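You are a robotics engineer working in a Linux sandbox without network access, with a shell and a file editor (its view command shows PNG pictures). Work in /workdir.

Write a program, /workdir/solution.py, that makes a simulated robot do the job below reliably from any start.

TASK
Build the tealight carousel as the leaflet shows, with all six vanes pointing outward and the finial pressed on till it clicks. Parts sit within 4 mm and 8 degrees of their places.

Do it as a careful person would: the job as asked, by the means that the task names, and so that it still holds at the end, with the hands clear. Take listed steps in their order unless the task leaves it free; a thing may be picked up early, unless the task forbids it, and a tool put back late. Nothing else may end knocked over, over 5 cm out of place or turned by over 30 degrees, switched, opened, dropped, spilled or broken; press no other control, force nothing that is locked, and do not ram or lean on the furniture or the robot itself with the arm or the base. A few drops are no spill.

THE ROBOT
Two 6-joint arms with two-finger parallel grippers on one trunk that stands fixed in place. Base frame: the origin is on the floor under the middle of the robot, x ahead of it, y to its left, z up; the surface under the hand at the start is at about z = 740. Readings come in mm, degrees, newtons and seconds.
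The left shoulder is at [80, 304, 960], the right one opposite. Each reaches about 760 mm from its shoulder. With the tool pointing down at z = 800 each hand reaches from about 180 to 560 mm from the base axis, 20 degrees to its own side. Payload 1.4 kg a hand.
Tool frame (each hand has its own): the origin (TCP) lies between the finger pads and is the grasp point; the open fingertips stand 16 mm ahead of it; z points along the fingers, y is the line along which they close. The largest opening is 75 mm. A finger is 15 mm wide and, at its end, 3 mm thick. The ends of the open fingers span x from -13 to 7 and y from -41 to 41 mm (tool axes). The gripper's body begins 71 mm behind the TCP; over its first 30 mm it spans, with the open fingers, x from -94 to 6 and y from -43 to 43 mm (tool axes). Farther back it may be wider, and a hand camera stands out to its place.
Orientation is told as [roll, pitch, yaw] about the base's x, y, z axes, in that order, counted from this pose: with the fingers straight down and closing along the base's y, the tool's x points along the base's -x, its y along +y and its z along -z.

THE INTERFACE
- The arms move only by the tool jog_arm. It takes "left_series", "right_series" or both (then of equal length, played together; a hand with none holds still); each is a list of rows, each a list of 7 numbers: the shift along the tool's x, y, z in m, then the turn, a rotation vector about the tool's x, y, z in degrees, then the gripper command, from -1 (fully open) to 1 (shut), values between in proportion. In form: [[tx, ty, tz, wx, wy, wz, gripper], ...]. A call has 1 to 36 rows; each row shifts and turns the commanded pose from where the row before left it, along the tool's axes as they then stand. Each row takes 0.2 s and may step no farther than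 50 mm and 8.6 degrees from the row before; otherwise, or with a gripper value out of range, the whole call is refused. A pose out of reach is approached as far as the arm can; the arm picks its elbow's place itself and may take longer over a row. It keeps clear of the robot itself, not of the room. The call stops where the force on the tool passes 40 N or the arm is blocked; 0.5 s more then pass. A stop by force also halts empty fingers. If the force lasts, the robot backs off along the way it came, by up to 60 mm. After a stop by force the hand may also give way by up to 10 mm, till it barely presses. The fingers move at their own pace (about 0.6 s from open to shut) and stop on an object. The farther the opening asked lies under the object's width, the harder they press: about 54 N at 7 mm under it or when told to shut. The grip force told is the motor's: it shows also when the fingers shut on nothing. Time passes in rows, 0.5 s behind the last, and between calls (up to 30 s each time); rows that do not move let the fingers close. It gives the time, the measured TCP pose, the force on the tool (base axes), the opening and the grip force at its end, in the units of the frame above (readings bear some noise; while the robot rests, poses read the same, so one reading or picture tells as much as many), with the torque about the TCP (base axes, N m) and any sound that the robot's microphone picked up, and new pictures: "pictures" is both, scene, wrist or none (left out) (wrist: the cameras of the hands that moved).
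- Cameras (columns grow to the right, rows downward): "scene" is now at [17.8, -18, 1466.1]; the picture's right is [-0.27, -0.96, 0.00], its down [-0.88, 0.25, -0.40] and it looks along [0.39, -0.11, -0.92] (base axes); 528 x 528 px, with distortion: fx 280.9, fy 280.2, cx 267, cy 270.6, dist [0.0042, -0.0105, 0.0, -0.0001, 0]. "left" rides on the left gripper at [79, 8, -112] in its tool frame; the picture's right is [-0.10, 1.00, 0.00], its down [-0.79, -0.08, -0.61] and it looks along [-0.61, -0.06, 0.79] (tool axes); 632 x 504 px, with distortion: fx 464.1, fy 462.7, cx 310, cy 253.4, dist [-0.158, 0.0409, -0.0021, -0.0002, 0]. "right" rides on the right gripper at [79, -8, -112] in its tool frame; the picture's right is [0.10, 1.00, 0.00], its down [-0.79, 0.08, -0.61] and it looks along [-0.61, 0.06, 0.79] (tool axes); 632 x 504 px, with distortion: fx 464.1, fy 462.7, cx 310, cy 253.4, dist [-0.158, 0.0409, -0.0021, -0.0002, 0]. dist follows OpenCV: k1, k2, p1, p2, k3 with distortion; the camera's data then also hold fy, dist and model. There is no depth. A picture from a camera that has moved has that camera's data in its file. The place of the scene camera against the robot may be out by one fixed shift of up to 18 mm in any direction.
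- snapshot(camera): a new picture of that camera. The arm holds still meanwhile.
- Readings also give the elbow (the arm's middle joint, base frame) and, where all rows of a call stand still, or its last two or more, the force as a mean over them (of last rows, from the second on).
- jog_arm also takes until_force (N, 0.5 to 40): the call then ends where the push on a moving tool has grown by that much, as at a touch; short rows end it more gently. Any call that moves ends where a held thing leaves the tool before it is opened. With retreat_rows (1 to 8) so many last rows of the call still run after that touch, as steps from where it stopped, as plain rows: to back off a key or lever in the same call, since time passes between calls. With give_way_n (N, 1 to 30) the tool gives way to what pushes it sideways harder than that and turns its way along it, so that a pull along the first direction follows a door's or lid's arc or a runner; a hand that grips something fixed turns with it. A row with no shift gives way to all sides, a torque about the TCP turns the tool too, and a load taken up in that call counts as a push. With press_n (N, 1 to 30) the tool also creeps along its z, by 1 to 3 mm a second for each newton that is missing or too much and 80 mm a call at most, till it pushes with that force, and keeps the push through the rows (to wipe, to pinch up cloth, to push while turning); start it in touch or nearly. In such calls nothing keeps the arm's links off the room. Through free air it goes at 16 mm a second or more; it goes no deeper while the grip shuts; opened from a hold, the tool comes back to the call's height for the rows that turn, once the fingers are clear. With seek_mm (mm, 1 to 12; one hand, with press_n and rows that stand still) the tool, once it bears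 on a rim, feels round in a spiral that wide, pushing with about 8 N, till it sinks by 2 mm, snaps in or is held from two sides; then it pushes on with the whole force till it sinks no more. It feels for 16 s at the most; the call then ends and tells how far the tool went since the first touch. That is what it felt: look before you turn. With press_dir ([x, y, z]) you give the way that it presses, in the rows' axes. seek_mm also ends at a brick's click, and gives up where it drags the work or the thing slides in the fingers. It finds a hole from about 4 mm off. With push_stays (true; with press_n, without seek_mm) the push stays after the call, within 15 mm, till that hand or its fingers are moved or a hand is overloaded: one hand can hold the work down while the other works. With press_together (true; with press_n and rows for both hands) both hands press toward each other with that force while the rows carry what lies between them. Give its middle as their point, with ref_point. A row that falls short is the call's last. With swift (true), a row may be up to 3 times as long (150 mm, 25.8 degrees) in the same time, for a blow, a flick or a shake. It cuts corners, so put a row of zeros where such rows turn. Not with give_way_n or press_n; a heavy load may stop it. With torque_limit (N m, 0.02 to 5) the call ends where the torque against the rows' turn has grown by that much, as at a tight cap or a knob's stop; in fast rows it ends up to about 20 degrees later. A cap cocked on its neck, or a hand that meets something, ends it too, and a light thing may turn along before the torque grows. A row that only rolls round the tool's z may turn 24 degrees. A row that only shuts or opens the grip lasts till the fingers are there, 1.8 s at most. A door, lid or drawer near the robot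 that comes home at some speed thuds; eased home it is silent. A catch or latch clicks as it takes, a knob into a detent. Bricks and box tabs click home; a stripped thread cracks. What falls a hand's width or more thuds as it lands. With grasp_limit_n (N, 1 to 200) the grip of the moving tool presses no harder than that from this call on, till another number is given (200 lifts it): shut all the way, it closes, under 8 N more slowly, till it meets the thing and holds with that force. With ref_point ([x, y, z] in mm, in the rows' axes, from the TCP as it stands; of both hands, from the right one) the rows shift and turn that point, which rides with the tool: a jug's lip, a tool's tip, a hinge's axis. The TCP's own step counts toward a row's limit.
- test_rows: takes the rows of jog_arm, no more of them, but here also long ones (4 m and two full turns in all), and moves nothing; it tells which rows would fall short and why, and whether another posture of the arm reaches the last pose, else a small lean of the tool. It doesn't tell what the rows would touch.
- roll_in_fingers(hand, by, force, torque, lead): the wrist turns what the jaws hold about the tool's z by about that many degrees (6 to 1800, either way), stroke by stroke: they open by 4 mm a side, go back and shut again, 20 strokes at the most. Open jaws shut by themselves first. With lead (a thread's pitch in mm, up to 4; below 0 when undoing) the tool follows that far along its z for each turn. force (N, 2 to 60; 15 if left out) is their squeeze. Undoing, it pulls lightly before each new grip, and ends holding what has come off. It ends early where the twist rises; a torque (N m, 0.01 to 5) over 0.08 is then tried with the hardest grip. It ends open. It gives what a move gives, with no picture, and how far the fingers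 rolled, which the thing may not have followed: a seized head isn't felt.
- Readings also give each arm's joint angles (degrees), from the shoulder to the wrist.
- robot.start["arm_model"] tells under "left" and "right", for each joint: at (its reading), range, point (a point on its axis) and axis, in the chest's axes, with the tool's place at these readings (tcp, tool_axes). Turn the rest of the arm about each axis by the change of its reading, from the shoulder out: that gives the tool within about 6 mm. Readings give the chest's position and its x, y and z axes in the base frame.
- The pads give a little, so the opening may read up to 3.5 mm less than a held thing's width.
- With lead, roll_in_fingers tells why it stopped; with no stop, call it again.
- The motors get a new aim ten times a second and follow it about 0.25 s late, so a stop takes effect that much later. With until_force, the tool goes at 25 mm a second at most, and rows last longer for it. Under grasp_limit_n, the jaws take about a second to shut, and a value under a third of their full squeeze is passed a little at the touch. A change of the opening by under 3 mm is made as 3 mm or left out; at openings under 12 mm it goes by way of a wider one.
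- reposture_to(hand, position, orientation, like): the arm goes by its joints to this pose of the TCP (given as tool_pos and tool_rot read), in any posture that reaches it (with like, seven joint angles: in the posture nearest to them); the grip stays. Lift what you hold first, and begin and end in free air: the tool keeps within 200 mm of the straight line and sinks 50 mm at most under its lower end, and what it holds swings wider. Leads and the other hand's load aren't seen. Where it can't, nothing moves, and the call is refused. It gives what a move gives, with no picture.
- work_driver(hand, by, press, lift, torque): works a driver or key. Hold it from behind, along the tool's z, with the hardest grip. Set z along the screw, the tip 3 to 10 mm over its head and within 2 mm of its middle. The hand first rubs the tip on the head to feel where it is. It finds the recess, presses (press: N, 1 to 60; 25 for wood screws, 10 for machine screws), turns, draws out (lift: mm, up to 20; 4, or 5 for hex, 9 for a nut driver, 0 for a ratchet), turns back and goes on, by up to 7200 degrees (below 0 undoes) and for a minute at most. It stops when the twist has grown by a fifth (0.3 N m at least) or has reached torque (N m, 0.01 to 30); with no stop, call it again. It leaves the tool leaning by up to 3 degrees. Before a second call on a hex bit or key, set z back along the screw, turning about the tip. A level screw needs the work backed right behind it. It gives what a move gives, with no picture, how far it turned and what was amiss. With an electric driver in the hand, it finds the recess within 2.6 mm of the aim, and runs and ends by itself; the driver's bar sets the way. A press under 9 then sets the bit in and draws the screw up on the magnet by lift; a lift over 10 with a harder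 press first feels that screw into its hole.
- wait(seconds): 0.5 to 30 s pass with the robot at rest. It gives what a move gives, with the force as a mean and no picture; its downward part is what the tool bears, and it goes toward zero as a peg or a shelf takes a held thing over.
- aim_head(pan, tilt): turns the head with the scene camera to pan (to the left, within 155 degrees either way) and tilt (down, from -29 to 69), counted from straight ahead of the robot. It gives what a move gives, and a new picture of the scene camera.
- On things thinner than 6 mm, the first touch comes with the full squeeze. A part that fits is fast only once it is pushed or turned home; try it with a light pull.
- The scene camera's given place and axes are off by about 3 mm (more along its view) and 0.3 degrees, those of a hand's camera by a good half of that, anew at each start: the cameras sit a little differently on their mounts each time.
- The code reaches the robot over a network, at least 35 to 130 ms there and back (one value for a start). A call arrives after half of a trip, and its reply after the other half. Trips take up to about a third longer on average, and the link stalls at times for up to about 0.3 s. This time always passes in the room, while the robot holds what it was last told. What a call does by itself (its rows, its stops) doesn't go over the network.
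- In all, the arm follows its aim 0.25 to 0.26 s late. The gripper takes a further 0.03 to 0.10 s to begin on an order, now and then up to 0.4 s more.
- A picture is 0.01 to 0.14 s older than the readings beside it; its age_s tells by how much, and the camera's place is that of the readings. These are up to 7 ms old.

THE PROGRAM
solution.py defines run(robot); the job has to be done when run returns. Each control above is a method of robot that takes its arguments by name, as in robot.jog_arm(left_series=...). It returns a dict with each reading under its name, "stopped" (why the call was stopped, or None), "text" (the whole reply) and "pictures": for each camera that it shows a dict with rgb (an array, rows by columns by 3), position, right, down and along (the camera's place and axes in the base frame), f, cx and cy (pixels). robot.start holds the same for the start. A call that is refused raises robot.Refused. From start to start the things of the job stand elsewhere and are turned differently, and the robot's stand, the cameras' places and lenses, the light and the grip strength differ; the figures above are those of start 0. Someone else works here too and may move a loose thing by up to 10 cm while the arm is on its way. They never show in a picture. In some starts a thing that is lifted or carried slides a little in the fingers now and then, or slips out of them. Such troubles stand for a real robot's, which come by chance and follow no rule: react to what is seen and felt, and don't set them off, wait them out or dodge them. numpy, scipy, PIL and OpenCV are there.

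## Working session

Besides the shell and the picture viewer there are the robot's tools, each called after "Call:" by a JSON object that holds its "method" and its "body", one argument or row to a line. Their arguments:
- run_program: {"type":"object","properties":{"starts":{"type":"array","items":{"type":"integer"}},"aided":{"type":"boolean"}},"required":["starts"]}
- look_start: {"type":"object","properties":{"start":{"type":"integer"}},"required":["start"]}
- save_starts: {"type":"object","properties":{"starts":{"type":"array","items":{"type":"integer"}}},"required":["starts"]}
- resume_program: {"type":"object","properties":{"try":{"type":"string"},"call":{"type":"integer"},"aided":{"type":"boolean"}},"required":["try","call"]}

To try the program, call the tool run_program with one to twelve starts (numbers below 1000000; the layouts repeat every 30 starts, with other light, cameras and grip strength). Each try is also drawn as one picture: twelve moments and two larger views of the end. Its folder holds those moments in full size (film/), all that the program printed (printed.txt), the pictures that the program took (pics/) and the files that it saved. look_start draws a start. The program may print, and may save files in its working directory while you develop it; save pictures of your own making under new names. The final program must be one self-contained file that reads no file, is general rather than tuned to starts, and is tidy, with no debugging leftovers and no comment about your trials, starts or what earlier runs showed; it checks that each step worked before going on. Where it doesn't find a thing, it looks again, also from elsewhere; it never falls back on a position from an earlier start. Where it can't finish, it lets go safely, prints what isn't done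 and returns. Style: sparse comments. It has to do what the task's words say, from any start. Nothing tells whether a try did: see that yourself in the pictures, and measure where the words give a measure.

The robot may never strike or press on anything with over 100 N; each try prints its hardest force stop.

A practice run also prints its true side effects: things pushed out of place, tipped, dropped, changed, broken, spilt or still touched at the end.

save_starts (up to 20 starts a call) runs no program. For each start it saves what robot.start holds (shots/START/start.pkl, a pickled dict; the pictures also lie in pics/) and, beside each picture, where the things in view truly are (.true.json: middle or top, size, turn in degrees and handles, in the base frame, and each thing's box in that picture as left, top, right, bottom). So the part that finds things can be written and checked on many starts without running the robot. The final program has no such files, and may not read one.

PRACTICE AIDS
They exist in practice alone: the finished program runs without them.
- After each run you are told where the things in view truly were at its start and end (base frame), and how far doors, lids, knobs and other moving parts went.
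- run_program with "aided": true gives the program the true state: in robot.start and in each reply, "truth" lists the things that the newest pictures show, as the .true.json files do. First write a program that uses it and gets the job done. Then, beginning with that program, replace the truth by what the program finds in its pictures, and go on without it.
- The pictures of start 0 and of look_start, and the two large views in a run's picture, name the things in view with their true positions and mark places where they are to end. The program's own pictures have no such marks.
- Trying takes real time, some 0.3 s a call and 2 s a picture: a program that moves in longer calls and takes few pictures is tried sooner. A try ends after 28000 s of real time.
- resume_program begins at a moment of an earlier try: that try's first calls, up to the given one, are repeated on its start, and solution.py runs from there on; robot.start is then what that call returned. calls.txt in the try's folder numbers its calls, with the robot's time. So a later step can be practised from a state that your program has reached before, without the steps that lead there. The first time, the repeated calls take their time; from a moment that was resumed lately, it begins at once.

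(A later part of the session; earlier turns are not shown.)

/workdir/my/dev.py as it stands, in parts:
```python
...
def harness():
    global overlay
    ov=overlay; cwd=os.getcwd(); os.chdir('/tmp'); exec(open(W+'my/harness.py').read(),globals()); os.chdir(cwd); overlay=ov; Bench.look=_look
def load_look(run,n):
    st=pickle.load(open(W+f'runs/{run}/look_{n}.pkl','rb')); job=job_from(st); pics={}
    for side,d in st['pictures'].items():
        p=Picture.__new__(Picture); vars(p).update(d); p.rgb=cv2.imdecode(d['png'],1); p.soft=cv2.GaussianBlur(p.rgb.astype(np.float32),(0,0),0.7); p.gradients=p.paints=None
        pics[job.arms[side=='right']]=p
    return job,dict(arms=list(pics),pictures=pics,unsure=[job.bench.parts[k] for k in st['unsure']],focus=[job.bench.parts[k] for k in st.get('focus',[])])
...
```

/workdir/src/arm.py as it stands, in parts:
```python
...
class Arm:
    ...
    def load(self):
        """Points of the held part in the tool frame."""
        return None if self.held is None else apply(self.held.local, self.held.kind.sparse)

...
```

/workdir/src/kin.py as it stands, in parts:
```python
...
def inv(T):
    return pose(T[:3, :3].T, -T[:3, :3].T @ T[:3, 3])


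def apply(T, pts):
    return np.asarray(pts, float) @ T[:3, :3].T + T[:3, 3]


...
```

Call:
{"method": "run_program", "body": {
  "starts": [8,11,15,16,17,18,21,23,25,26,28,29],
  "aided": true
}}

```text
start 8: the program ran to its end; ended at 1773 s after 646 calls; force stops 0; side effects: none; picture: runs/030_start8/film.png
truly, at the start (base frame, mm): carousel base middle [460.0, -205.0, 763.0], turned -90.0 degrees; tree turntable middle [480.0, 125.0, 871.0], turned -90.0 degrees; tealight middle [320.0, -40.0, 757.0], turned -90.0 degrees; tealight middle [320.0, 32.0, 757.0], turned -90.0 degrees; tealight middle [392.0, -40.0, 757.0], turned -90.0 degrees; tealight middle [392.0, 32.0, 757.0], turned -90.0 degrees; turned post middle [325.0, 105.0, 836.0], turned -90.0 degrees; turned post middle [325.0, 165.0, 836.0], turned -90.0 degrees; top beam middle [585.0, -465.0, 765.0], turned -90.0 degrees; spoked hub middle [510.0, -10.0, 767.0], turned -80.0 degrees; fan vane middle [347.0, -385.0, 769.0], turned 0.0 degrees; fan vane middle [347.0, -465.0, 769.0], turned 0.0 degrees; fan vane middle [347.0, -545.0, 769.0], turned 0.0 degrees; fan vane middle [472.0, -385.0, 769.0], turned 0.0 degrees; fan vane middle [472.0, -465.0, 769.0], turned 0.0 degrees; fan vane middle [472.0, -545.0, 769.0], turned 0.0 degrees
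truly, at the end (base frame, mm): carousel base middle [460.0, -205.0, 763.0], turned -90.0 degrees; tree turntable middle [460.0, -205.0, 876.0], turned -90.0 degrees; tealight middle [526.0, -149.0, 779.0], turned -124.0 degrees; tealight middle [393.0, -149.0, 779.0], turned -64.0 degrees; tealight middle [525.0, -262.0, 779.0], turned -122.0 degrees; tealight middle [395.0, -261.0, 779.0], turned -140.0 degrees; turned post middle [460.0, -285.0, 841.0], turned -148.0 degrees; turned post middle [460.0, -125.0, 841.0], turned -131.0 degrees; top beam middle [460.0, -205.0, 917.0], turned -90.0 degrees; spoked hub middle [460.0, -205.0, 967.0], turned -30.0 degrees; fan vane middle [460.0, -278.0, 967.0], turned -90.0 degrees; fan vane middle [523.0, -241.0, 967.0], turned -30.0 degrees; fan vane middle [522.0, -169.0, 967.0], turned 30.0 degrees; fan vane middle [460.0, -133.0, 967.0], turned 90.0 degrees; fan vane middle [397.0, -169.0, 967.0], turned 150.0 degrees; fan vane middle [397.0, -242.0, 967.0], turned -150.0 degrees
VERIFY 646 [1.24 0.04 0.  ] -0.5503698229356644 -0.14257078105882215 [] [] beam [ 460. -205.] -90.0 hub [ 460. -205.] -30.0 turn [ 460. -205.] -90.0
undone [] 646 t 1773 real 2982 cpu 551

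start 11: the program ran to its end; ended at 2241 s after 822 calls; force stops 0; side effects: none; picture: runs/030_start11/film.png
truly, at the start (base frame, mm): carousel base middle [460.0, -205.0, 763.0], turned -90.0 degrees; tree turntable middle [480.0, 125.0, 871.0], turned -90.0 degrees; tealight middle [320.0, -40.0, 757.0], turned -90.0 degrees; tealight middle [320.0, 32.0, 757.0], turned -90.0 degrees; tealight middle [392.0, -40.0, 757.0], turned -90.0 degrees; tealight middle [392.0, 32.0, 757.0], turned -90.0 degrees; turned post middle [325.0, 105.0, 836.0], turned -90.0 degrees; turned post middle [325.0, 165.0, 836.0], turned -90.0 degrees; top beam middle [585.0, -465.0, 765.0], turned -90.0 degrees; spoked hub middle [510.0, -10.0, 767.0], turned -80.0 degrees; fan vane middle [347.0, -385.0, 769.0], turned 0.0 degrees; fan vane middle [347.0, -465.0, 769.0], turned 0.0 degrees; fan vane middle [347.0, -545.0, 769.0], turned 0.0 degrees; fan vane middle [472.0, -385.0, 769.0], turned 0.0 degrees; fan vane middle [472.0, -465.0, 769.0], turned 0.0 degrees; fan vane middle [472.0, -545.0, 769.0], turned 0.0 degrees
truly, at the end (base frame, mm): carousel base middle [460.0, -205.0, 763.0], turned -90.0 degrees; tree turntable middle [460.0, -204.0, 876.0], turned -88.0 degrees; tealight middle [394.0, -260.0, 779.0], turned -124.0 degrees; tealight middle [394.0, -148.0, 779.0], turned -89.0 degrees; tealight middle [526.0, -260.0, 779.0], turned -119.0 degrees; tealight middle [525.0, -148.0, 779.0], turned -125.0 degrees; turned post middle [460.0, -285.0, 841.0], turned -138.0 degrees; turned post middle [460.0, -125.0, 841.0], turned -128.0 degrees; top beam middle [460.0, -205.0, 917.0], turned -90.0 degrees; spoked hub middle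 [460.0, -204.0, 967.0], turned -30.0 degrees; fan vane middle [460.0, -277.0, 967.0], turned -90.0 degrees; fan vane middle [523.0, -240.0, 967.0], turned -30.0 degrees; fan vane middle [523.0, -168.0, 967.0], turned 30.0 degrees; fan vane middle [460.0, -132.0, 967.0], turned 90.0 degrees; fan vane middle [397.0, -168.0, 967.0], turned 150.0 degrees; fan vane middle [397.0, -241.0, 967.0], turned -150.0 degrees
TROUBLE 395 the beam doesn't go in
VERIFY 822 [0.99 0.51 0.  ] -0.5589714673711228 1.6846222462862954 [] [] beam [ 460. -205.] -90.0 hub [ 460. -204.] -30.0 turn [ 460. -204.] -88.0
undone [] 822 t 2240 real 3346 cpu 545

start 15: the program ran to its end; ended at 1896 s after 704 calls; force stops 0; side effects: none; picture: runs/030_start15/film.png
truly, at the start (base frame, mm): carousel base middle [460.0, -205.0, 763.0], turned -90.0 degrees; tree turntable middle [480.0, 125.0, 871.0], turned -90.0 degrees; tealight middle [320.0, -40.0, 757.0], turned -90.0 degrees; tealight middle [320.0, 32.0, 757.0], turned -90.0 degrees; tealight middle [392.0, -40.0, 757.0], turned -90.0 degrees; tealight middle [392.0, 32.0, 757.0], turned -90.0 degrees; turned post middle [325.0, 105.0, 836.0], turned -90.0 degrees; turned post middle [325.0, 165.0, 836.0], turned -90.0 degrees; top beam middle [585.0, -465.0, 765.0], turned -90.0 degrees; spoked hub middle [510.0, -10.0, 767.0], turned -80.0 degrees; fan vane middle [346.0, -385.0, 769.0], turned 0.0 degrees; fan vane middle [346.0, -465.0, 769.0], turned 0.0 degrees; fan vane middle [346.0, -545.0, 769.0], turned 0.0 degrees; fan vane middle [471.0, -385.0, 769.0], turned 0.0 degrees; fan vane middle [471.0, -465.0, 769.0], turned 0.0 degrees; fan vane middle [471.0, -545.0, 769.0], turned 0.0 degrees
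truly, at the end (base frame, mm): carousel base middle [460.0, -205.0, 763.0], turned -90.0 degrees; tree turntable middle [460.0, -205.0, 876.0], turned -91.0 degrees; tealight middle [393.0, -149.0, 779.0], turned -120.0 degrees; tealight middle [394.0, -261.0, 779.0], turned -102.0 degrees; tealight middle [527.0, -150.0, 779.0], turned -100.0 degrees; tealight middle [525.0, -261.0, 779.0], turned -127.0 degrees; turned post middle [461.0, -285.0, 841.0], turned -136.0 degrees; turned post middle [460.0, -125.0, 841.0], turned -134.0 degrees; top beam middle [460.0, -205.0, 917.0], turned -90.0 degrees; spoked hub middle [460.0, -205.0, 967.0], turned -30.0 degrees; fan vane middle [460.0, -278.0, 967.0], turned -90.0 degrees; fan vane middle [522.0, -169.0, 967.0], turned 30.0 degrees; fan vane middle [523.0, -241.0, 967.0], turned -30.0 degrees; fan vane middle [460.0, -133.0, 967.0], turned 90.0 degrees; fan vane middle [397.0, -169.0, 967.0], turned 150.0 degrees; fan vane middle [397.0, -242.0, 967.0], turned -150.0 degrees
VERIFY 704 [1.31 0.22 0.  ] -0.4988253253548578 -0.5958303663527431 [] [] beam [ 460. -205.] -90.0 hub [ 460. -205.] -30.0 turn [ 460. -205.] -91.0
undone [] 704 t 1896 real 3179 cpu 563

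start 16: the program ran to its end; ended at 1663 s after 640 calls; force stops 0; side effects: none; picture: runs/030_start16/film.png
truly, at the start (base frame, mm): carousel base middle [471.0, -202.0, 763.0], turned -90.0 degrees; tree turntable middle [489.0, 128.0, 871.0], turned -90.0 degrees; tealight middle [330.0, -38.0, 757.0], turned -90.0 degrees; tealight middle [329.0, 34.0, 757.0], turned -90.0 degrees; tealight middle [402.0, -37.0, 757.0], turned -90.0 degrees; tealight middle [401.0, 35.0, 757.0], turned -90.0 degrees; turned post middle [334.0, 107.0, 836.0], turned -90.0 degrees; turned post middle [333.0, 167.0, 836.0], turned -90.0 degrees; top beam middle [598.0, -461.0, 765.0], turned -90.0 degrees; spoked hub middle [520.0, -6.0, 767.0], turned -80.0 degrees; fan vane middle [359.0, -383.0, 769.0], turned 0.0 degrees; fan vane middle [360.0, -463.0, 769.0], turned 0.0 degrees; fan vane middle [360.0, -543.0, 769.0], turned 0.0 degrees; fan vane middle [484.0, -382.0, 769.0], turned 0.0 degrees; fan vane middle [485.0, -462.0, 769.0], turned 0.0 degrees; fan vane middle [485.0, -542.0, 769.0], turned 0.0 degrees
truly, at the end (base frame, mm): carousel base middle [471.0, -202.0, 763.0], turned -90.0 degrees; tree turntable middle [471.0, -202.0, 876.0], turned -90.0 degrees; tealight middle [537.0, -257.0, 779.0], turned -124.0 degrees; tealight middle [405.0, -259.0, 779.0], turned -101.0 degrees; tealight middle [537.0, -145.0, 779.0], turned -120.0 degrees; tealight middle [405.0, -147.0, 779.0], turned -99.0 degrees; turned post middle [472.0, -282.0, 841.0], turned -146.0 degrees; turned post middle [471.0, -121.0, 841.0], turned -128.0 degrees; top beam middle [472.0, -202.0, 917.0], turned -90.0 degrees; spoked hub middle [471.0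, -202.0, 967.0], turned -29.0 degrees; fan vane middle [472.0, -275.0, 967.0], turned -89.0 degrees; fan vane middle [535.0, -238.0, 967.0], turned -29.0 degrees; fan vane middle [534.0, -165.0, 967.0], turned 31.0 degrees; fan vane middle [470.0, -130.0, 967.0], turned 91.0 degrees; fan vane middle [408.0, -167.0, 967.0], turned 151.0 degrees; fan vane middle [409.0, -239.0, 967.0], turned -149.0 degrees
VERIFY 640 [0.92 0.02 0.  ] -0.7812556639939316 0.04421782598211621 [] [] beam [ 472. -202.] -90.0 hub [ 471. -202.] -29.0 turn [ 471. -202.] -90.0
undone [] 640 t 1663 real 2653 cpu 451

start 17: the program ran to its end; ended at 1849 s after 698 calls; force stops 0; side effects: none; picture: runs/030_start17/film.png
truly, at the start (base frame, mm): carousel base middle [460.0, -205.0, 763.0], turned -90.0 degrees; tree turntable middle [480.0, 125.0, 871.0], turned -90.0 degrees; tealight middle [320.0, -40.0, 757.0], turned -90.0 degrees; tealight middle [320.0, 32.0, 757.0], turned -90.0 degrees; tealight middle [392.0, -40.0, 757.0], turned -90.0 degrees; tealight middle [392.0, 32.0, 757.0], turned -90.0 degrees; turned post middle [325.0, 105.0, 836.0], turned -90.0 degrees; turned post middle [325.0, 165.0, 836.0], turned -90.0 degrees; top beam middle [585.0, -465.0, 765.0], turned -90.0 degrees; spoked hub middle [510.0, -10.0, 767.0], turned -80.0 degrees; fan vane middle [347.0, -385.0, 769.0], turned 0.0 degrees; fan vane middle [347.0, -465.0, 769.0], turned 0.0 degrees; fan vane middle [347.0, -545.0, 769.0], turned 0.0 degrees; fan vane middle [472.0, -385.0, 769.0], turned 0.0 degrees; fan vane middle [472.0, -465.0, 769.0], turned 0.0 degrees; fan vane middle [472.0, -545.0, 769.0], turned 0.0 degrees
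truly, at the end (base frame, mm): carousel base middle [460.0, -205.0, 763.0], turned -90.0 degrees; tree turntable middle [460.0, -205.0, 876.0], turned -89.0 degrees; tealight middle [527.0, -262.0, 779.0], turned -124.0 degrees; tealight middle [394.0, -261.0, 779.0], turned -93.0 degrees; tealight middle [526.0, -149.0, 779.0], turned -116.0 degrees; tealight middle [395.0, -150.0, 779.0], turned -93.0 degrees; turned post middle [460.0, -285.0, 841.0], turned -146.0 degrees; turned post middle [460.0, -125.0, 841.0], turned -117.0 degrees; top beam middle [461.0, -205.0, 917.0], turned -90.0 degrees; spoked hub middle [460.0, -205.0, 967.0], turned -30.0 degrees; fan vane middle [460.0, -278.0, 967.0], turned -90.0 degrees; fan vane middle [523.0, -242.0, 967.0], turned -30.0 degrees; fan vane middle [523.0, -169.0, 967.0], turned 30.0 degrees; fan vane middle [461.0, -133.0, 967.0], turned 90.0 degrees; fan vane middle [398.0, -168.0, 967.0], turned 150.0 degrees; fan vane middle [397.0, -241.0, 967.0], turned -150.0 degrees
AGAIN 628 ['vane'] 1 -274.6467432617576
VERIFY 698 [ 0.74 -0.23  0.  ] 0.16042561704082914 1.1551237466694317 [] [] beam [ 461. -205.] -90.0 hub [ 460. -205.] -30.0 turn [ 460. -205.] -89.0
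undone [] 698 t 1849 real 3033 cpu 530

start 18: the program ran to its end; ended at 2015 s after 686 calls; force stops 0; side effects: none; picture: runs/030_start18/film.png
truly, at the start (base frame, mm): carousel base middle [460.0, -205.0, 763.0], turned -90.0 degrees; tree turntable middle [480.0, 125.0, 871.0], turned -90.0 degrees; tealight middle [320.0, -40.0, 757.0], turned -90.0 degrees; tealight middle [320.0, 32.0, 757.0], turned -90.0 degrees; tealight middle [392.0, -40.0, 757.0], turned -90.0 degrees; tealight middle [392.0, 32.0, 757.0], turned -90.0 degrees; turned post middle [325.0, 105.0, 836.0], turned -90.0 degrees; turned post middle [325.0, 165.0, 836.0], turned -90.0 degrees; top beam middle [585.0, -465.0, 765.0], turned -90.0 degrees; spoked hub middle [510.0, -10.0, 767.0], turned -80.0 degrees; fan vane middle [347.0, -385.0, 769.0], turned 0.0 degrees; fan vane middle [347.0, -465.0, 769.0], turned 0.0 degrees; fan vane middle [347.0, -545.0, 769.0], turned 0.0 degrees; fan vane middle [472.0, -385.0, 769.0], turned 0.0 degrees; fan vane middle [472.0, -465.0, 769.0], turned 0.0 degrees; fan vane middle [472.0, -545.0, 769.0], turned 0.0 degrees
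truly, at the end (base frame, mm): carousel base middle [460.0, -205.0, 763.0], turned -90.0 degrees; tree turntable middle [460.0, -205.0, 876.0], turned -92.0 degrees; tealight middle [393.0, -261.0, 779.0], turned -119.0 degrees; tealight middle [393.0, -149.0, 779.0], turned -92.0 degrees; tealight middle [527.0, -261.0, 779.0], turned -107.0 degrees; tealight middle [525.0, -149.0, 779.0], turned -124.0 degrees; turned post middle [461.0, -285.0, 841.0], turned -136.0 degrees; turned post middle [460.0, -125.0, 841.0], turned -127.0 degrees; top beam middle [461.0, -205.0, 917.0], turned -90.0 degrees; spoked hub middle [460.0, -205.0, 967.0], turned -30.0 degrees; fan vane middle [460.0, -277.0, 967.0], turned -90.0 degrees; fan vane middle [523.0, -240.0, 967.0], turned -30.0 degrees; fan vane middle [523.0, -168.0, 967.0], turned 30.0 degrees; fan vane middle [460.0, -132.0, 967.0], turned 90.0 degrees; fan vane middle [397.0, -168.0, 967.0], turned 150.0 degrees; fan vane middle [397.0, -241.0, 967.0], turned -150.0 degrees
TROUBLE 17 the tealight is not where it was
VERIFY 686 [ 0.82 -0.23  0.  ] -0.4355415989211906 -1.7716139974611451 [] [] beam [ 461. -205.] -90.0 hub [ 460. -205.] -30.0 turn [ 460. -205.] -92.0
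undone [] 686 t 2015 real 3358 cpu 677

start 21: the program ran to its end; ended at 1914 s after 683 calls; force stops 0; side effects: none; picture: runs/030_start21/film.png
truly, at the start (base frame, mm): carousel base middle [470.0, -196.0, 763.0], turned -88.0 degrees; tree turntable middle [480.0, 135.0, 871.0], turned -88.0 degrees; tealight middle [325.0, -35.0, 757.0], turned -88.0 degrees; tealight middle [323.0, 37.0, 757.0], turned -88.0 degrees; tealight middle [397.0, -33.0, 757.0], turned -88.0 degrees; tealight middle [395.0, 39.0, 757.0], turned -88.0 degrees; turned post middle [326.0, 110.0, 836.0], turned -88.0 degrees; turned post middle [324.0, 170.0, 836.0], turned -88.0 degrees; top beam middle [602.0, -452.0, 765.0], turned -88.0 degrees; spoked hub middle [514.0, 1.0, 767.0], turned -78.0 degrees; fan vane middle [361.0, -379.0, 769.0], turned 2.0 degrees; fan vane middle [364.0, -459.0, 769.0], turned 2.0 degrees; fan vane middle [366.0, -539.0, 769.0], turned 2.0 degrees; fan vane middle [486.0, -375.0, 769.0], turned 2.0 degrees; fan vane middle [489.0, -455.0, 769.0], turned 2.0 degrees; fan vane middle [491.0, -535.0, 769.0], turned 2.0 degrees
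truly, at the end (base frame, mm): carousel base middle [470.0, -196.0, 763.0], turned -88.0 degrees; tree turntable middle [469.0, -196.0, 876.0], turned -90.0 degrees; tealight middle [535.0, -138.0, 779.0], turned -118.0 degrees; tealight middle [401.0, -142.0, 779.0], turned -93.0 degrees; tealight middle [538.0, -249.0, 779.0], turned -117.0 degrees; tealight middle [406.0, -255.0, 779.0], turned -123.0 degrees; turned post middle [472.0, -276.0, 841.0], turned -147.0 degrees; turned post middle [468.0, -116.0, 841.0], turned -129.0 degrees; top beam middle [470.0, -196.0, 917.0], turned -88.0 degrees; spoked hub middle [470.0, -196.0, 967.0], turned -29.0 degrees; fan vane middle [471.0, -269.0, 967.0], turned -89.0 degrees; fan vane middle [533.0, -231.0, 967.0], turned -29.0 degrees; fan vane middle [532.0, -159.0, 967.0], turned 31.0 degrees; fan vane middle [468.0, -124.0, 967.0], turned 91.0 degrees; fan vane middle [406.0, -161.0, 967.0], turned 151.0 degrees; fan vane middle [408.0, -234.0, 967.0], turned -149.0 degrees
VERIFY 683 [ 1.3  -0.06 -0.  ] 0.49061744838007826 -1.5142477046461522 [] [] beam [ 470. -196.] -88.0 hub [ 470. -196.] -29.0 turn [ 469. -196.] -90.0
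undone [] 683 t 1913 real 3106 cpu 537

start 23: the program ran to its end; ended at 927 s after 328 calls; force stops 0; side effects: none; picture: runs/030_start23/film.png
truly, at the start (base frame, mm): carousel base middle [469.0, -198.0, 763.0], turned -90.0 degrees; tree turntable middle [488.0, 132.0, 871.0], turned -90.0 degrees; tealight middle [329.0, -34.0, 757.0], turned -90.0 degrees; tealight middle [328.0, 38.0, 757.0], turned -90.0 degrees; tealight middle [401.0, -34.0, 757.0], turned -90.0 degrees; tealight middle [400.0, 38.0, 757.0], turned -90.0 degrees; turned post middle [333.0, 111.0, 836.0], turned -90.0 degrees; turned post middle [333.0, 171.0, 836.0], turned -90.0 degrees; top beam middle [595.0, -458.0, 765.0], turned -90.0 degrees; spoked hub middle [518.0, -3.0, 767.0], turned -80.0 degrees; fan vane middle [357.0, -379.0, 769.0], turned 0.0 degrees; fan vane middle [357.0, -459.0, 769.0], turned 0.0 degrees; fan vane middle [357.0, -539.0, 769.0], turned 0.0 degrees; fan vane middle [482.0, -378.0, 769.0], turned 0.0 degrees; fan vane middle [482.0, -458.0, 769.0], turned 0.0 degrees; fan vane middle [482.0, -538.0, 769.0], turned 0.0 degrees
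truly, at the end (base frame, mm): carousel base middle [469.0, -198.0, 763.0], turned -90.0 degrees; tree turntable middle [470.0, -199.0, 876.0], turned -89.0 degrees; tealight middle [402.0, -143.0, 779.0], turned -104.0 degrees; tealight middle [403.0, -255.0, 779.0], turned -100.0 degrees; tealight middle [534.0, -143.0, 779.0], turned -117.0 degrees; tealight middle [535.0, -255.0, 779.0], turned -126.0 degrees; turned post middle [470.0, -279.0, 841.0], turned -146.0 degrees; turned post middle [469.0, -118.0, 841.0], turned -125.0 degrees; top beam middle [316.0, -139.0, 755.0], turned -89.0 degrees; spoked hub middle [518.0, -3.0, 767.0], turned -80.0 degrees; fan vane middle [357.0, -379.0, 769.0], turned 0.0 degrees; fan vane middle [357.0, -459.0, 769.0], turned 0.0 degrees; fan vane middle [357.0, -539.0, 769.0], turned 0.0 degrees; fan vane middle [482.0, -378.0, 769.0], turned 0.0 degrees; fan vane middle [482.0, -458.0, 769.0], turned 0.0 degrees; fan vane middle [482.0, -538.0, 769.0], turned 0.0 degrees
TROUBLE 147 the hand doesn't get to the turntable
TROUBLE 258 the right arm was stopped: stopped in row 9 (right hand): the held thing left the tool; the commanded pose is now the measured one
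TROUBLE 273 the hand doesn't get to the beam
TROUBLE 284 the hand doesn't get to the beam
TROUBLE 321 the right arm can't reach so far
TROUBLE 322 the beam's seat is out of reach
TROUBLE 322 the beam's seat is out of reach
FAILED beam the beam's seat is out of reach
undone ['hub: 0 of 1 in place', 'beam: 0 of 1 in place', 'vane: 0 of 6 in place', 'finial: 0 of 1 in place'] 328 t 927 real 1185 cpu 172

start 25: the program ran to its end; ended at 1783 s after 671 calls; force stops 0; side effects: none; picture: runs/030_start25/film.png
truly, at the start (base frame, mm): carousel base middle [462.0, -210.0, 763.0], turned -91.0 degrees; tree turntable middle [487.0, 119.0, 871.0], turned -91.0 degrees; tealight middle [325.0, -43.0, 757.0], turned -91.0 degrees; tealight middle [326.0, 29.0, 757.0], turned -91.0 degrees; tealight middle [397.0, -44.0, 757.0], turned -91.0 degrees; tealight middle [398.0, 28.0, 757.0], turned -91.0 degrees; turned post middle [332.0, 102.0, 836.0], turned -91.0 degrees; turned post middle [333.0, 162.0, 836.0], turned -91.0 degrees; top beam middle [584.0, -472.0, 765.0], turned -91.0 degrees; spoked hub middle [515.0, -16.0, 767.0], turned -81.0 degrees; fan vane middle [346.0, -389.0, 769.0], turned -1.0 degrees; fan vane middle [345.0, -469.0, 769.0], turned -1.0 degrees; fan vane middle [344.0, -549.0, 769.0], turned -1.0 degrees; fan vane middle [471.0, -390.0, 769.0], turned -1.0 degrees; fan vane middle [470.0, -470.0, 769.0], turned -1.0 degrees; fan vane middle [469.0, -550.0, 769.0], turned -1.0 degrees
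truly, at the end (base frame, mm): carousel base middle [462.0, -210.0, 763.0], turned -91.0 degrees; tree turntable middle [462.0, -211.0, 876.0], turned -90.0 degrees; tealight middle [528.0, -267.0, 779.0], turned -132.0 degrees; tealight middle [395.0, -265.0, 779.0], turned -100.0 degrees; tealight middle [529.0, -156.0, 779.0], turned -109.0 degrees; tealight middle [398.0, -153.0, 779.0], turned -114.0 degrees; turned post middle [461.0, -290.0, 841.0], turned -151.0 degrees; turned post middle [463.0, -130.0, 841.0], turned -119.0 degrees; top beam middle [463.0, -210.0, 917.0], turned -91.0 degrees; spoked hub middle [462.0, -211.0, 967.0], turned -31.0 degrees; fan vane middle [461.0, -283.0, 967.0], turned -91.0 degrees; fan vane middle [524.0, -248.0, 967.0], turned -31.0 degrees; fan vane middle [525.0, -175.0, 967.0], turned 29.0 degrees; fan vane middle [463.0, -138.0, 967.0], turned 89.0 degrees; fan vane middle [400.0, -173.0, 967.0], turned 149.0 degrees; fan vane middle [398.0, -246.0, 967.0], turned -151.0 degrees
TROUBLE 44 the tealight doesn't go home
TROUBLE 117 the hand doesn't get to the tealight
VERIFY 671 [0.68 0.85 0.  ] 0.3244213324989005 0.6161093338785122 [] [] beam [ 463. -210.] -91.0 hub [ 462. -211.] -31.0 turn [ 462. -211.] -90.0
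undone [] 671 t 1783 real 2942 cpu 517

start 26: the program ran to its end; ended at 2486 s after 811 calls; force stops 0; side effects: none; picture: runs/030_start26/film.png
truly, at the start (base frame, mm): carousel base middle [457.0, -199.0, 763.0], turned -90.0 degrees; tree turntable middle [477.0, 131.0, 871.0], turned -90.0 degrees; tealight middle [317.0, -34.0, 757.0], turned -90.0 degrees; tealight middle [317.0, 38.0, 757.0], turned -90.0 degrees; tealight middle [389.0, -34.0, 757.0], turned -90.0 degrees; tealight middle [389.0, 38.0, 757.0], turned -90.0 degrees; turned post middle [322.0, 111.0, 836.0], turned -90.0 degrees; turned post middle [322.0, 171.0, 836.0], turned -90.0 degrees; top beam middle [582.0, -459.0, 765.0], turned -90.0 degrees; spoked hub middle [507.0, -4.0, 767.0], turned -80.0 degrees; fan vane middle [343.0, -379.0, 769.0], turned 0.0 degrees; fan vane middle [343.0, -459.0, 769.0], turned 0.0 degrees; fan vane middle [343.0, -539.0, 769.0], turned 0.0 degrees; fan vane middle [468.0, -379.0, 769.0], turned 0.0 degrees; fan vane middle [468.0, -459.0, 769.0], turned 0.0 degrees; fan vane middle [468.0, -539.0, 769.0], turned 0.0 degrees
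truly, at the end (base frame, mm): carousel base middle [457.0, -199.0, 763.0], turned -90.0 degrees; tree turntable middle [457.0, -198.0, 876.0], turned -91.0 degrees; tealight middle [523.0, -143.0, 779.0], turned -111.0 degrees; tealight middle [392.0, -142.0, 779.0], turned -89.0 degrees; tealight middle [523.0, -253.0, 779.0], turned -120.0 degrees; tealight middle [390.0, -255.0, 779.0], turned -110.0 degrees; turned post middle [457.0, -279.0, 841.0], turned -150.0 degrees; turned post middle [457.0, -119.0, 841.0], turned -130.0 degrees; top beam middle [458.0, -198.0, 917.0], turned -90.0 degrees; spoked hub middle [457.0, -198.0, 967.0], turned -30.0 degrees; fan vane middle [456.0, -271.0, 967.0], turned -90.0 degrees; fan vane middle [520.0, -235.0, 967.0], turned -30.0 degrees; fan vane middle [520.0, -163.0, 967.0], turned 30.0 degrees; fan vane middle [457.0, -126.0, 967.0], turned 90.0 degrees; fan vane middle [394.0, -162.0, 967.0], turned 150.0 degrees; fan vane middle [394.0, -234.0, 967.0], turned -150.0 degrees
TROUBLE 744 the finial doesn't go in
VERIFY 811 [ 1.3  -0.51 -0.  ] -0.2573820755364977 -1.4717382544451993 [] ['post'] beam [ 458. -198.] -90.0 hub [ 457. -198.] -30.0 turn [ 457. -198.] -91.0
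undone ['post: 1 of 2 in place'] 811 t 2486 real 3883 cpu 879

start 28: the program ran to its end; ended at 998 s after 371 calls; force stops 0; side effects: none; picture: runs/030_start28/film.png
truly, at the start (base frame, mm): carousel base middle [467.0, -171.0, 763.0], turned -90.0 degrees; tree turntable middle [488.0, 159.0, 871.0], turned -90.0 degrees; tealight middle [328.0, -5.0, 757.0], turned -90.0 degrees; tealight middle [328.0, 67.0, 757.0], turned -90.0 degrees; tealight middle [400.0, -5.0, 757.0], turned -90.0 degrees; tealight middle [400.0, 67.0, 757.0], turned -90.0 degrees; turned post middle [333.0, 140.0, 836.0], turned -90.0 degrees; turned post middle [334.0, 200.0, 836.0], turned -90.0 degrees; top beam middle [590.0, -431.0, 765.0], turned -90.0 degrees; spoked hub middle [518.0, 24.0, 767.0], turned -80.0 degrees; fan vane middle [352.0, -350.0, 769.0], turned 0.0 degrees; fan vane middle [352.0, -430.0, 769.0], turned 0.0 degrees; fan vane middle [352.0, -510.0, 769.0], turned 0.0 degrees; fan vane middle [477.0, -351.0, 769.0], turned 0.0 degrees; fan vane middle [477.0, -431.0, 769.0], turned 0.0 degrees; fan vane middle [477.0, -511.0, 769.0], turned 0.0 degrees
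truly, at the end (base frame, mm): carousel base middle [467.0, -171.0, 763.0], turned -90.0 degrees; tree turntable middle [467.0, -171.0, 876.0], turned -91.0 degrees; tealight middle [534.0, -115.0, 779.0], turned -110.0 degrees; tealight middle [400.0, -226.0, 779.0], turned -99.0 degrees; tealight middle [531.0, -227.0, 782.0], turned -124.0 degrees; tealight middle [401.0, -115.0, 779.0], turned -105.0 degrees; turned post middle [467.0, -251.0, 841.0], turned -140.0 degrees; turned post middle [468.0, -91.0, 841.0], turned -112.0 degrees; top beam middle [621.0, -308.0, 755.0], turned -79.0 degrees; spoked hub middle [518.0, 24.0, 767.0], turned -80.0 degrees; fan vane middle [353.0, -350.0, 769.0], turned 0.0 degrees; fan vane middle [352.0, -430.0, 769.0], turned 0.0 degrees; fan vane middle [352.0, -510.0, 769.0], turned 0.0 degrees; fan vane middle [478.0, -351.0, 769.0], turned 0.0 degrees; fan vane middle [477.0, -431.0, 769.0], turned 0.0 degrees; fan vane middle [477.0, -511.0, 769.0], turned 0.0 degrees
TROUBLE 17 the tealight is not where it was
TROUBLE 298 the right arm was stopped: stopped in row 10 (right hand): the held thing left the tool; the commanded pose is now the measured one
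TROUBLE 320 the hand doesn't get to the beam
TROUBLE 336 the hand doesn't get to the beam
TROUBLE 346 the hand doesn't get to the beam
TROUBLE 357 the hand doesn't get to the beam
TROUBLE 368 the hand doesn't get to the beam
FAILED beam the hand doesn't get to the beam
undone ['hub: 0 of 1 in place', 'beam: 0 of 1 in place', 'vane: 0 of 6 in place', 'finial: 0 of 1 in place'] 371 t 998 real 1236 cpu 195

start 29: the program ran to its end; ended at 1849 s after 736 calls; force stops 0; side effects: none; picture: runs/030_start29/film.png
truly, at the start (base frame, mm): carousel base middle [460.0, -205.0, 763.0], turned -90.0 degrees; tree turntable middle [480.0, 125.0, 871.0], turned -90.0 degrees; tealight middle [320.0, -40.0, 757.0], turned -90.0 degrees; tealight middle [320.0, 32.0, 757.0], turned -90.0 degrees; tealight middle [392.0, -40.0, 757.0], turned -90.0 degrees; tealight middle [392.0, 32.0, 757.0], turned -90.0 degrees; turned post middle [325.0, 105.0, 836.0], turned -90.0 degrees; turned post middle [325.0, 165.0, 836.0], turned -90.0 degrees; top beam middle [585.0, -465.0, 765.0], turned -90.0 degrees; spoked hub middle [510.0, -10.0, 767.0], turned -80.0 degrees; fan vane middle [346.0, -385.0, 769.0], turned 0.0 degrees; fan vane middle [346.0, -465.0, 769.0], turned 0.0 degrees; fan vane middle [346.0, -545.0, 769.0], turned 0.0 degrees; fan vane middle [471.0, -385.0, 769.0], turned 0.0 degrees; fan vane middle [471.0, -465.0, 769.0], turned 0.0 degrees; fan vane middle [471.0, -545.0, 769.0], turned 0.0 degrees
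truly, at the end (base frame, mm): carousel base middle [460.0, -205.0, 763.0], turned -90.0 degrees; tree turntable middle [460.0, -205.0, 876.0], turned -89.0 degrees; tealight middle [526.0, -150.0, 779.0], turned -114.0 degrees; tealight middle [393.0, -150.0, 779.0], turned -76.0 degrees; tealight middle [525.0, -262.0, 779.0], turned -131.0 degrees; tealight middle [393.0, -261.0, 779.0], turned -122.0 degrees; turned post middle [460.0, -285.0, 841.0], turned -138.0 degrees; turned post middle [460.0, -125.0, 841.0], turned -128.0 degrees; top beam middle [460.0, -205.0, 917.0], turned -90.0 degrees; spoked hub middle [460.0, -206.0, 967.0], turned -30.0 degrees; fan vane middle [460.0, -278.0, 967.0], turned -90.0 degrees; fan vane middle [522.0, -242.0, 967.0], turned -30.0 degrees; fan vane middle [523.0, -170.0, 967.0], turned 30.0 degrees; fan vane middle [460.0, -133.0, 967.0], turned 90.0 degrees; fan vane middle [397.0, -169.0, 967.0], turned 150.0 degrees; fan vane middle [397.0, -242.0, 967.0], turned -150.0 degrees
TROUBLE 359 the beam doesn't go in
VERIFY 736 [ 0.97  0.09 -0.  ] -0.1381830748611037 0.9522588653968569 [] [] beam [ 460. -205.] -90.0 hub [ 460. -206.] -30.0 turn [ 460. -205.] -89.0
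undone [] 736 t 1849 real 2803 cpu 426
```

```bash
cd /workdir; sed -n '/STEP beam/,$p' runs/030_start23/out.txt | cut -c1-170 | head -75; sed -n '252,259p' runs/030_start23/calls.txt
```

```text
STEP beam 244 real 882 cpu 134
 GRASP beam right 20.0 89.38 [244 t=640]
  look 247 r 553/616 d=1.0mm,1.2° 0.5s
  look 249 r 377/442 d=0.8mm,0.3° 0.2s
      reach [-2.13  1.09 -1.18]
      reach [ 0.66  0.92 -1.62]
      reach [ 0.14 -0.14 -1.27]
  look 253 r 319/378 d=1.0mm,0.2° 0.2s
    opening 27.2 [0.2  1.08 2.05] 
  look 256 r 164/216 d=1.0mm,0.2° held 0.84/187 [ 0.1 -0.1  0.2 -0.1 -0.1 -0.3] 0.2s
  STOPPED 258 stopped in row 9 (right hand): the held thing left the tool; the commanded pose is now the measured one
  text 258 stopped in row 9 (right hand): the held thing left the tool; the commanded pose is now the measured one
 TROUBLE the right arm was stopped: stopped in row 9 (right hand): the held thing left the tool; the commanded pose is now the measured one [258 t=686]
  look 262 r 1294/1501 d=2.1mm,0.4° 0.9s
      reject beam [ 600. -376.] [  0.56 210.     0.22   0.73   0.66]
      reject beam [ 606. -358.] [  0.56 206.     0.24   0.74   0.67]
  look 264 l 1680/1905 d=2.9mm,0.7° 1.1s
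      found beam [ 605. -390.] [  0.73 143.     0.4    0.78   0.55]
 GRASP beam right 20.0 103.4 [264 t=706]
  look 268 r 564/678 d=2.4mm,0.2° 1.3s
  look 270 r 345/416 d=4.5mm,1.4° 0.9s
      reach [-2.53  0.02 -5.72]
      reach [ 1.61 -0.   -5.13]
  look 273 r 235/282 d=2.0mm,0.1° 0.8s
 TROUBLE the hand doesn't get to the beam [273 t=739]
 GRASP beam right 20.0 -83.67 [275 t=746]
  look 279 r 540/624 d=3.7mm,1.5° 0.5s
  look 281 r 314/388 d=2.3mm,0.4° 0.2s
      reach [-0.18 -1.66 -6.36]
      reach [-1.53  0.94 -7.12]
  look 284 r 298/359 d=0.5mm,0.1° 0.7s
 TROUBLE the hand doesn't get to the beam [284 t=769]
 GRASP beam right 15.0 96.11 [286 t=776]
  look 290 r 430/590 d=6.8mm,1.5° 0.6s
  look 292 r 308/379 d=2.2mm,0.3° 0.2s
      reach [-0.29 -0.71 -2.33]
      reach [ 1.22 -0.25 -1.6 ]
      reach [ 1.11 -0.74 -1.41]
      reach [-0.41 -1.91 -1.74]
  look 297 r 265/305 d=1.1mm,0.2° 0.7s
      reach [ 1.95 -0.   -2.61]
      reach [ 0.44  0.24 -2.11]
      reach [ 0.03  0.16 -2.11]
      reach [-0.58  0.36 -2.24]
  look 302 r 251/298 d=1.4mm,0.4° 0.2s
      reach [ 4.77 -2.56 -1.43]
      reach [-3.88  2.06 -2.53]
      reach [ 1.16 -0.66 -2.25]
      reach [-1.05  1.5  -1.77]
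  look 307 r 255/311 d=0.5mm,0.2° 0.2s
    opening 26.2 [ 0.62 -1.08  2.04] 
  look 310 r 87/90 d=0.8mm,0.1° held 0.79/168 [ 2.4 -1.   0.5 -3.9 -1.8 -0.1] 2.5s
  look 314 r 437/511 d=3.5mm,3.1° l 1724/1989 d=3.2mm,0.3° held 0.77/321 [ 0.   0.1  0.2 -0.1 -0.4  0.1] post3:0.25/107 1.3s
    hover off [-0.86 -3.67 97.72] tilt [-1.37 -3.27] yaw -177.3 2 
      reach [ 2.58 -0.86 -1.42]
      reach [-0.19 -0.78 -0.22]
  look 318 r 410/462 d=0.7mm,0.2° l 1775/1966 d=0.2mm,0.0° held 0.65/312 [-0.4 -1.4 -1.3 -6.3  0.   0.5] 2.9s
    poised 84.0 off [ 0.51 -0.98 88.62] tilt [6.26 0.02] yaw -179.8 [ 1.17 -1.08 84.  ] 
    tap [-3.61 -1.34  0.9 ] [-7.  -3.  -4.2] 
  look 321 r 512/590 d=1.2mm,0.1° l 1786/1991 d=0.2mm,0.1° held 0.74/292 [-0.  -0.  -0.  -0.2 -0.   0. ] tealight5:0.59/74 1.1s
    seen 84.0 off [-3.03 -2.87 85.96] tilt [1.77 0.78] yaw 180.0 [ 1.17 -1.08 84.  ] 
 TROUBLE the right arm can't reach so far [321 t=888]
 TROUBLE the beam's seat is out of reach [322 t=894]
 TROUBLE the beam's seat is out of reach [322 t=894]
FAILED beam the beam's seat is out of reach
252 670.0 s jog_arm
253 670.1 s snapshot
254 671.5 s jog_arm
255 674.2 s jog_arm
256 674.3 s snapshot
257 681.7 s jog_arm
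258 686.1 s jog_arm
259 687.3 s jog_arm
```

```bash
cd /workdir && sed -n '/STEP beam/,$p' runs/030_start28/out.txt | cut -c1-170 | head -70;  sed -n '292,299p' runs/030_start28/calls.txt; cat my/show.py
```

```text
STEP beam 283 real 958 cpu 155
 GRASP beam right 22.27 91.55 [283 t=728]
  look 286 r 645/730 d=3.8mm,0.2° 0.6s
  look 288 r 443/557 d=1.9mm,0.2° vane14:0.56/112 0.3s
      reach [ 0.76  1.53 -2.7 ]
      reach [-0.47  0.64 -1.6 ]
      reach [ 1.18 -0.67 -1.61]
      reach [ 1.16 -0.87 -1.4 ]
  look 293 r 397/449 d=1.1mm,0.4° 0.2s
    opening 27.4 [-1.27  0.28  2.16] 
  look 296 r 221/289 d=0.9mm,0.2° held 0.93/200 [ 0.1 -0.2  0.2 -0.  -0.1  0.1] 0.3s
  STOPPED 298 stopped in row 10 (right hand): the held thing left the tool; the commanded pose is now the measured one
  text 298 stopped in row 10 (right hand): the held thing left the tool; the commanded pose is now the measured one
 TROUBLE the right arm was stopped: stopped in row 10 (right hand): the held thing left the tool; the commanded pose is now the measured one [298 t=774]
  look 302 r 1073/1270 d=1.2mm,0.6° 0.8s
      reject beam [ 609. -318.] [  0.6  296.     0.32   0.79   0.96]
      reject beam [ 616. -342.] [  0.59 293.     0.33   0.76   0.97]
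  look 305 l 1719/1970 d=1.7mm,0.4° 0.8s
      reject beam [ 603. -293.] [  0.59 161.     0.39   0.75   0.6 ]
  look 307 r 1113/1288 d=0.5mm,0.1° 0.2s
      reject beam [ 613. -333.] [  0.57 298.     0.26   0.75   0.96]
      reject beam [ 608. -308.] [  0.59 290.     0.23   0.76   0.96]
  look 309 l 1650/1814 d=2.1mm,0.3° 0.8s
      reject beam [ 618. -318.] [  0.56 120.     0.24   0.41   0.53]
      reject beam [ 611. -292.] [ 0.72 96.    0.49  0.74  0.32]
  look 312 r 1742/1876 d=3.8mm,1.0° 0.8s
      reject beam [ 605. -271.] [  0.79 149.     0.22   0.73   0.62]
      found beam [ 614. -313.] [  0.86 177.     0.53   0.73   0.78]
 GRASP beam right 20.0 -76.92 [312 t=821]
  look 315 r 442/549 d=10.7mm,1.9° 0.4s
  look 317 r 287/313 d=2.7mm,1.0° 0.2s
      reach [  2.27  -0.49 -10.46]
      reach [  2.77   0.9  -10.17]
  look 320 r 265/296 d=0.9mm,0.3° 0.2s
 TROUBLE the hand doesn't get to the beam [320 t=845]
 GRASP beam right 17.96 105.33 [322 t=852]
  look 326 r 576/720 d=11.5mm,2.0° 1.5s
  look 328 r 367/457 d=1.1mm,0.5° 0.9s
      reach [-3.92  0.45 -2.76]
      reach [ 0.59 -0.76 -2.5 ]
      reach [ 0.41 -1.16 -2.41]
      reach [-0.01 -0.57 -2.31]
  look 333 r 292/324 d=6.6mm,1.1° 0.7s
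      reach [ 1.69  2.4  -8.82]
      reach [ 1.47  2.44 -8.5 ]
  look 336 r 263/336 d=2.1mm,0.3° 0.2s
 TROUBLE the hand doesn't get to the beam [336 t=897]
 GRASP beam right 20.0 103.28 [338 t=903]
  look 341 r 430/578 d=3.7mm,0.8° base0:0.57/147 0.4s
  look 343 r 311/344 d=2.0mm,0.2° 0.2s
      reach [ -1.24   0.03 -10.13]
      reach [ 0.84  1.36 -9.38]
  look 346 r 244/290 d=1.2mm,0.3° 0.2s
 TROUBLE the hand doesn't get to the beam [346 t=918]
 GRASP beam right 22.27 -78.7 [348 t=925]
  look 352 r 371/465 d=6.6mm,1.6° vane7:0.56/39 vane12:0.00/58 0.3s
      found vane [ 438. -526.] [ 0.97 31.    0.97  0.69  1.  ]
  look 354 r 315/347 d=1.4mm,0.3° 0.2s
      reach [ -0.15  -2.92 -10.22]
      reach [ 1.63 -1.41 -9.7 ]
  look 357 r 263/290 d=1.3mm,0.2° 0.2s
 TROUBLE the hand doesn't get to the beam [357 t=951]
 GRASP beam right 22.27 99.36 [359 t=958]
  look 363 r 317/480 d=1.9mm,2.5° base0:0.36/96 post3:0.41/46 turntable13:0.48/93 0.5s
  look 365 r 266/302 d=0.4mm,0.3° 0.2s
      reach [ -5.38  -2.   -12.05]
      reach [ -4.08  -2.09 -11.52]
  look 368 r 241/264 d=1.3mm,0.4° 0.2s
 TROUBLE the hand doesn't get to the beam [368 t=984]
FAILED beam the hand doesn't get to the beam
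292 759.4 s jog_arm
293 759.5 s snapshot
294 760.9 s jog_arm
295 763.7 s jog_arm
296 763.8 s snapshot
297 770.5 s jog_arm
298 774.4 s jog_arm
299 775.6 s jog_arm
exec(open('/workdir/my/dev.py').read()); harness()
run=sys.argv[1]; ims=[]
for n in sys.argv[2:]:
    job,k=load_look(run,int(n)); fit=job.bench.look(**k)
    ims+=[overlay(fit,v,1,flip=True) for v in fit.views]
cv2.imwrite(W+'my/a.png',tile(ims,min(3,len(ims))))
```

```bash
cd /workdir && cat > my/beams.py <<'E'
exec(open('/workdir/my/dev.py').read()); harness()
import re
for f in sorted(g for p in sys.argv[1:] for g in glob.glob(W+f'runs/{p}*/out.txt')):
    L=open(f).read().split('\n'); kind=None
    for i,l in enumerate(L):
        if 'GRASP' in l: kind=l.split()[1]
        if kind=='beam' and l.strip().startswith('opening'):
            n=int(L[i+1].split()[1]) if 'look' in L[i+1] else None
            if n is None: continue
            try: st=pickle.load(open(f.replace('out.txt',f'look_{n}.pkl'),'rb'))
            except Exception: continue
            p=[p for p in st['parts'] if isinstance(p['parent'],str)][0]; g=inv(p['local']); op=float(l.split()[1])
            tips=[apply(g,(0,s*op/2,16)) for s in (-1,1)]
            print(f.split('/')[-2],l.strip(),f'sway {np.degrees(np.arcsin(g[2,1])):.0f} lean {np.degrees(np.arcsin(g[1,2])):.0f} y {g[1,3]:.0f} tips z',np.round([t[2] for t in tips],1),'SLIP' if 'left the tool' in L[i+2] else '')
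E
python3 my/beams.py 027 028 029 030
```

```text
027_start13 opening 27.4 [ 0.31 -1.62  1.91] sway -25 lean -0 y -28 tips z [ 7.6 -3.7] 
027_start19 opening 27.0 [0.97 0.71 1.13] sway 15 lean -10 y 31 tips z [-2.4  4.6] 
027_start20 opening 26.8 [0.43 0.1  1.03] sway 15 lean 0 y 30 tips z [-2.4  4.5] SLIP
027_start24 opening 27.3 [ 0.4  -0.12  2.92] sway -25 lean 0 y -30 tips z [ 8.7 -3. ] 
028_start19 opening 27.0 [1.84 0.26 2.27] sway 15 lean -10 y 31 tips z [-3.4  3.8] 
028_start20 opening 26.4 [ 0.07 -1.55  1.84] sway 10 lean -0 y 30 tips z [-6.4 -1.7] 
028_start50 opening 25.9 [ 0.98 -1.11  2.3 ] sway 10 lean -0 y -29 tips z [-6.  -1.5] 
028_start80 opening 25.6 [-0.47  0.15  1.81] sway 10 lean -0 y 28 tips z [-6.2 -1.8] 
028_start9 opening 27.2 [0.27 0.41 2.13] sway -25 lean -10 y -29 tips z [ 8.  -3.5] 
029_start10 opening 27.2 [0.17 0.34 1.98] sway 21 lean 0 y 19 tips z [-4.6  5. ] 
029_start11 opening 27.3 [ 0.92 -0.14  2.6 ] sway 20 lean -10 y -28 tips z [-4.2  5.2] 
029_start12 opening 26.9 [-0.06  1.21  1.65] sway 15 lean -0 y 28 tips z [-5.5  1.3] 
029_start14 opening 27.4 [ 0.69 -0.29  2.41] sway 25 lean 10 y 29 tips z [-3.5  8.2] 
029_start22 opening 27.3 [0.16 0.3  2.28] sway -25 lean -10 y -29 tips z [ 8.2 -3.3] 
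029_start3 opening 26.9 [-0.61  0.03  1.6 ] sway -15 lean -10 y -28 tips z [ 3.3 -3.5] 
029_start5 opening 25.3 [ 0.   -0.12 -1.1 ] sway 10 lean 10 y -32 tips z [-5.1 -0.7] 
029_start5 opening 26.8 [0.61 1.13 1.71] sway -15 lean 0 y -30 tips z [ 1.2 -5.7] 
029_start6 opening 27.2 [0.82 0.79 2.65] sway 20 lean 10 y 27 tips z [-4.1  5.2] 
029_start64 opening 27.2 [ 0.13 -1.06  2.48] sway -20 lean -10 y -27 tips z [ 5.3 -4. ] 
029_start8 opening 26.8 [0.81 0.51 0.84] sway 15 lean 10 y 28 tips z [-4.6  2.4] 
030_start11 opening 27.3 [-0.38 -0.29  2.47] sway 20 lean 9 y 28 tips z [-3.8  5.4] 
030_start15 opening 27.4 [ 1.16 -0.5   2.71] sway 20 lean 10 y 29 tips z [-4.2  5.2] 
030_start16 opening 27.2 [0.3  0.17 1.63] sway -20 lean 1 y -30 tips z [ 4.5 -4.8] 
030_start17 opening 27.2 [0.19 1.16 2.73] sway 20 lean 10 y 27 tips z [-3.8  5.4] 
030_start18 opening 27.2 [ 1.01 -0.4   2.73] sway 20 lean -10 y -28 tips z [-4.1  5.3] 
030_start21 opening 27.2 [-0.89 -1.63  2.21] sway 24 lean -9 y -30 tips z [-2.8  8.3] 
030_start23 opening 27.2 [0.2  1.08 2.05] sway -20 lean 1 y -30 tips z [ 4.9 -4.5] SLIP
030_start23 opening 26.2 [ 0.62 -1.08  2.04] sway -15 lean -0 y 29 tips z [ 5.3 -1.4] 
030_start25 opening 27.1 [-0.34 -0.61  1.63] sway -15 lean 0 y -28 tips z [ 1.4 -5.6] 
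030_start26 opening 27.2 [0.37 1.43 1.58] sway 20 lean -0 y 18 tips z [-4.8  4.3] 
030_start28 opening 27.4 [-1.27  0.28  2.16] sway -20 lean -10 y -28 tips z [ 5.4 -3.8] SLIP
030_start29 opening 27.2 [-0.41  0.93  2.67] sway 20 lean 10 y 27 tips z [-3.6  5.5] 
030_start8 opening 27.3 [-0.05  0.34  1.66] sway -20 lean 0 y -30 tips z [ 4.6 -4.7] 
```

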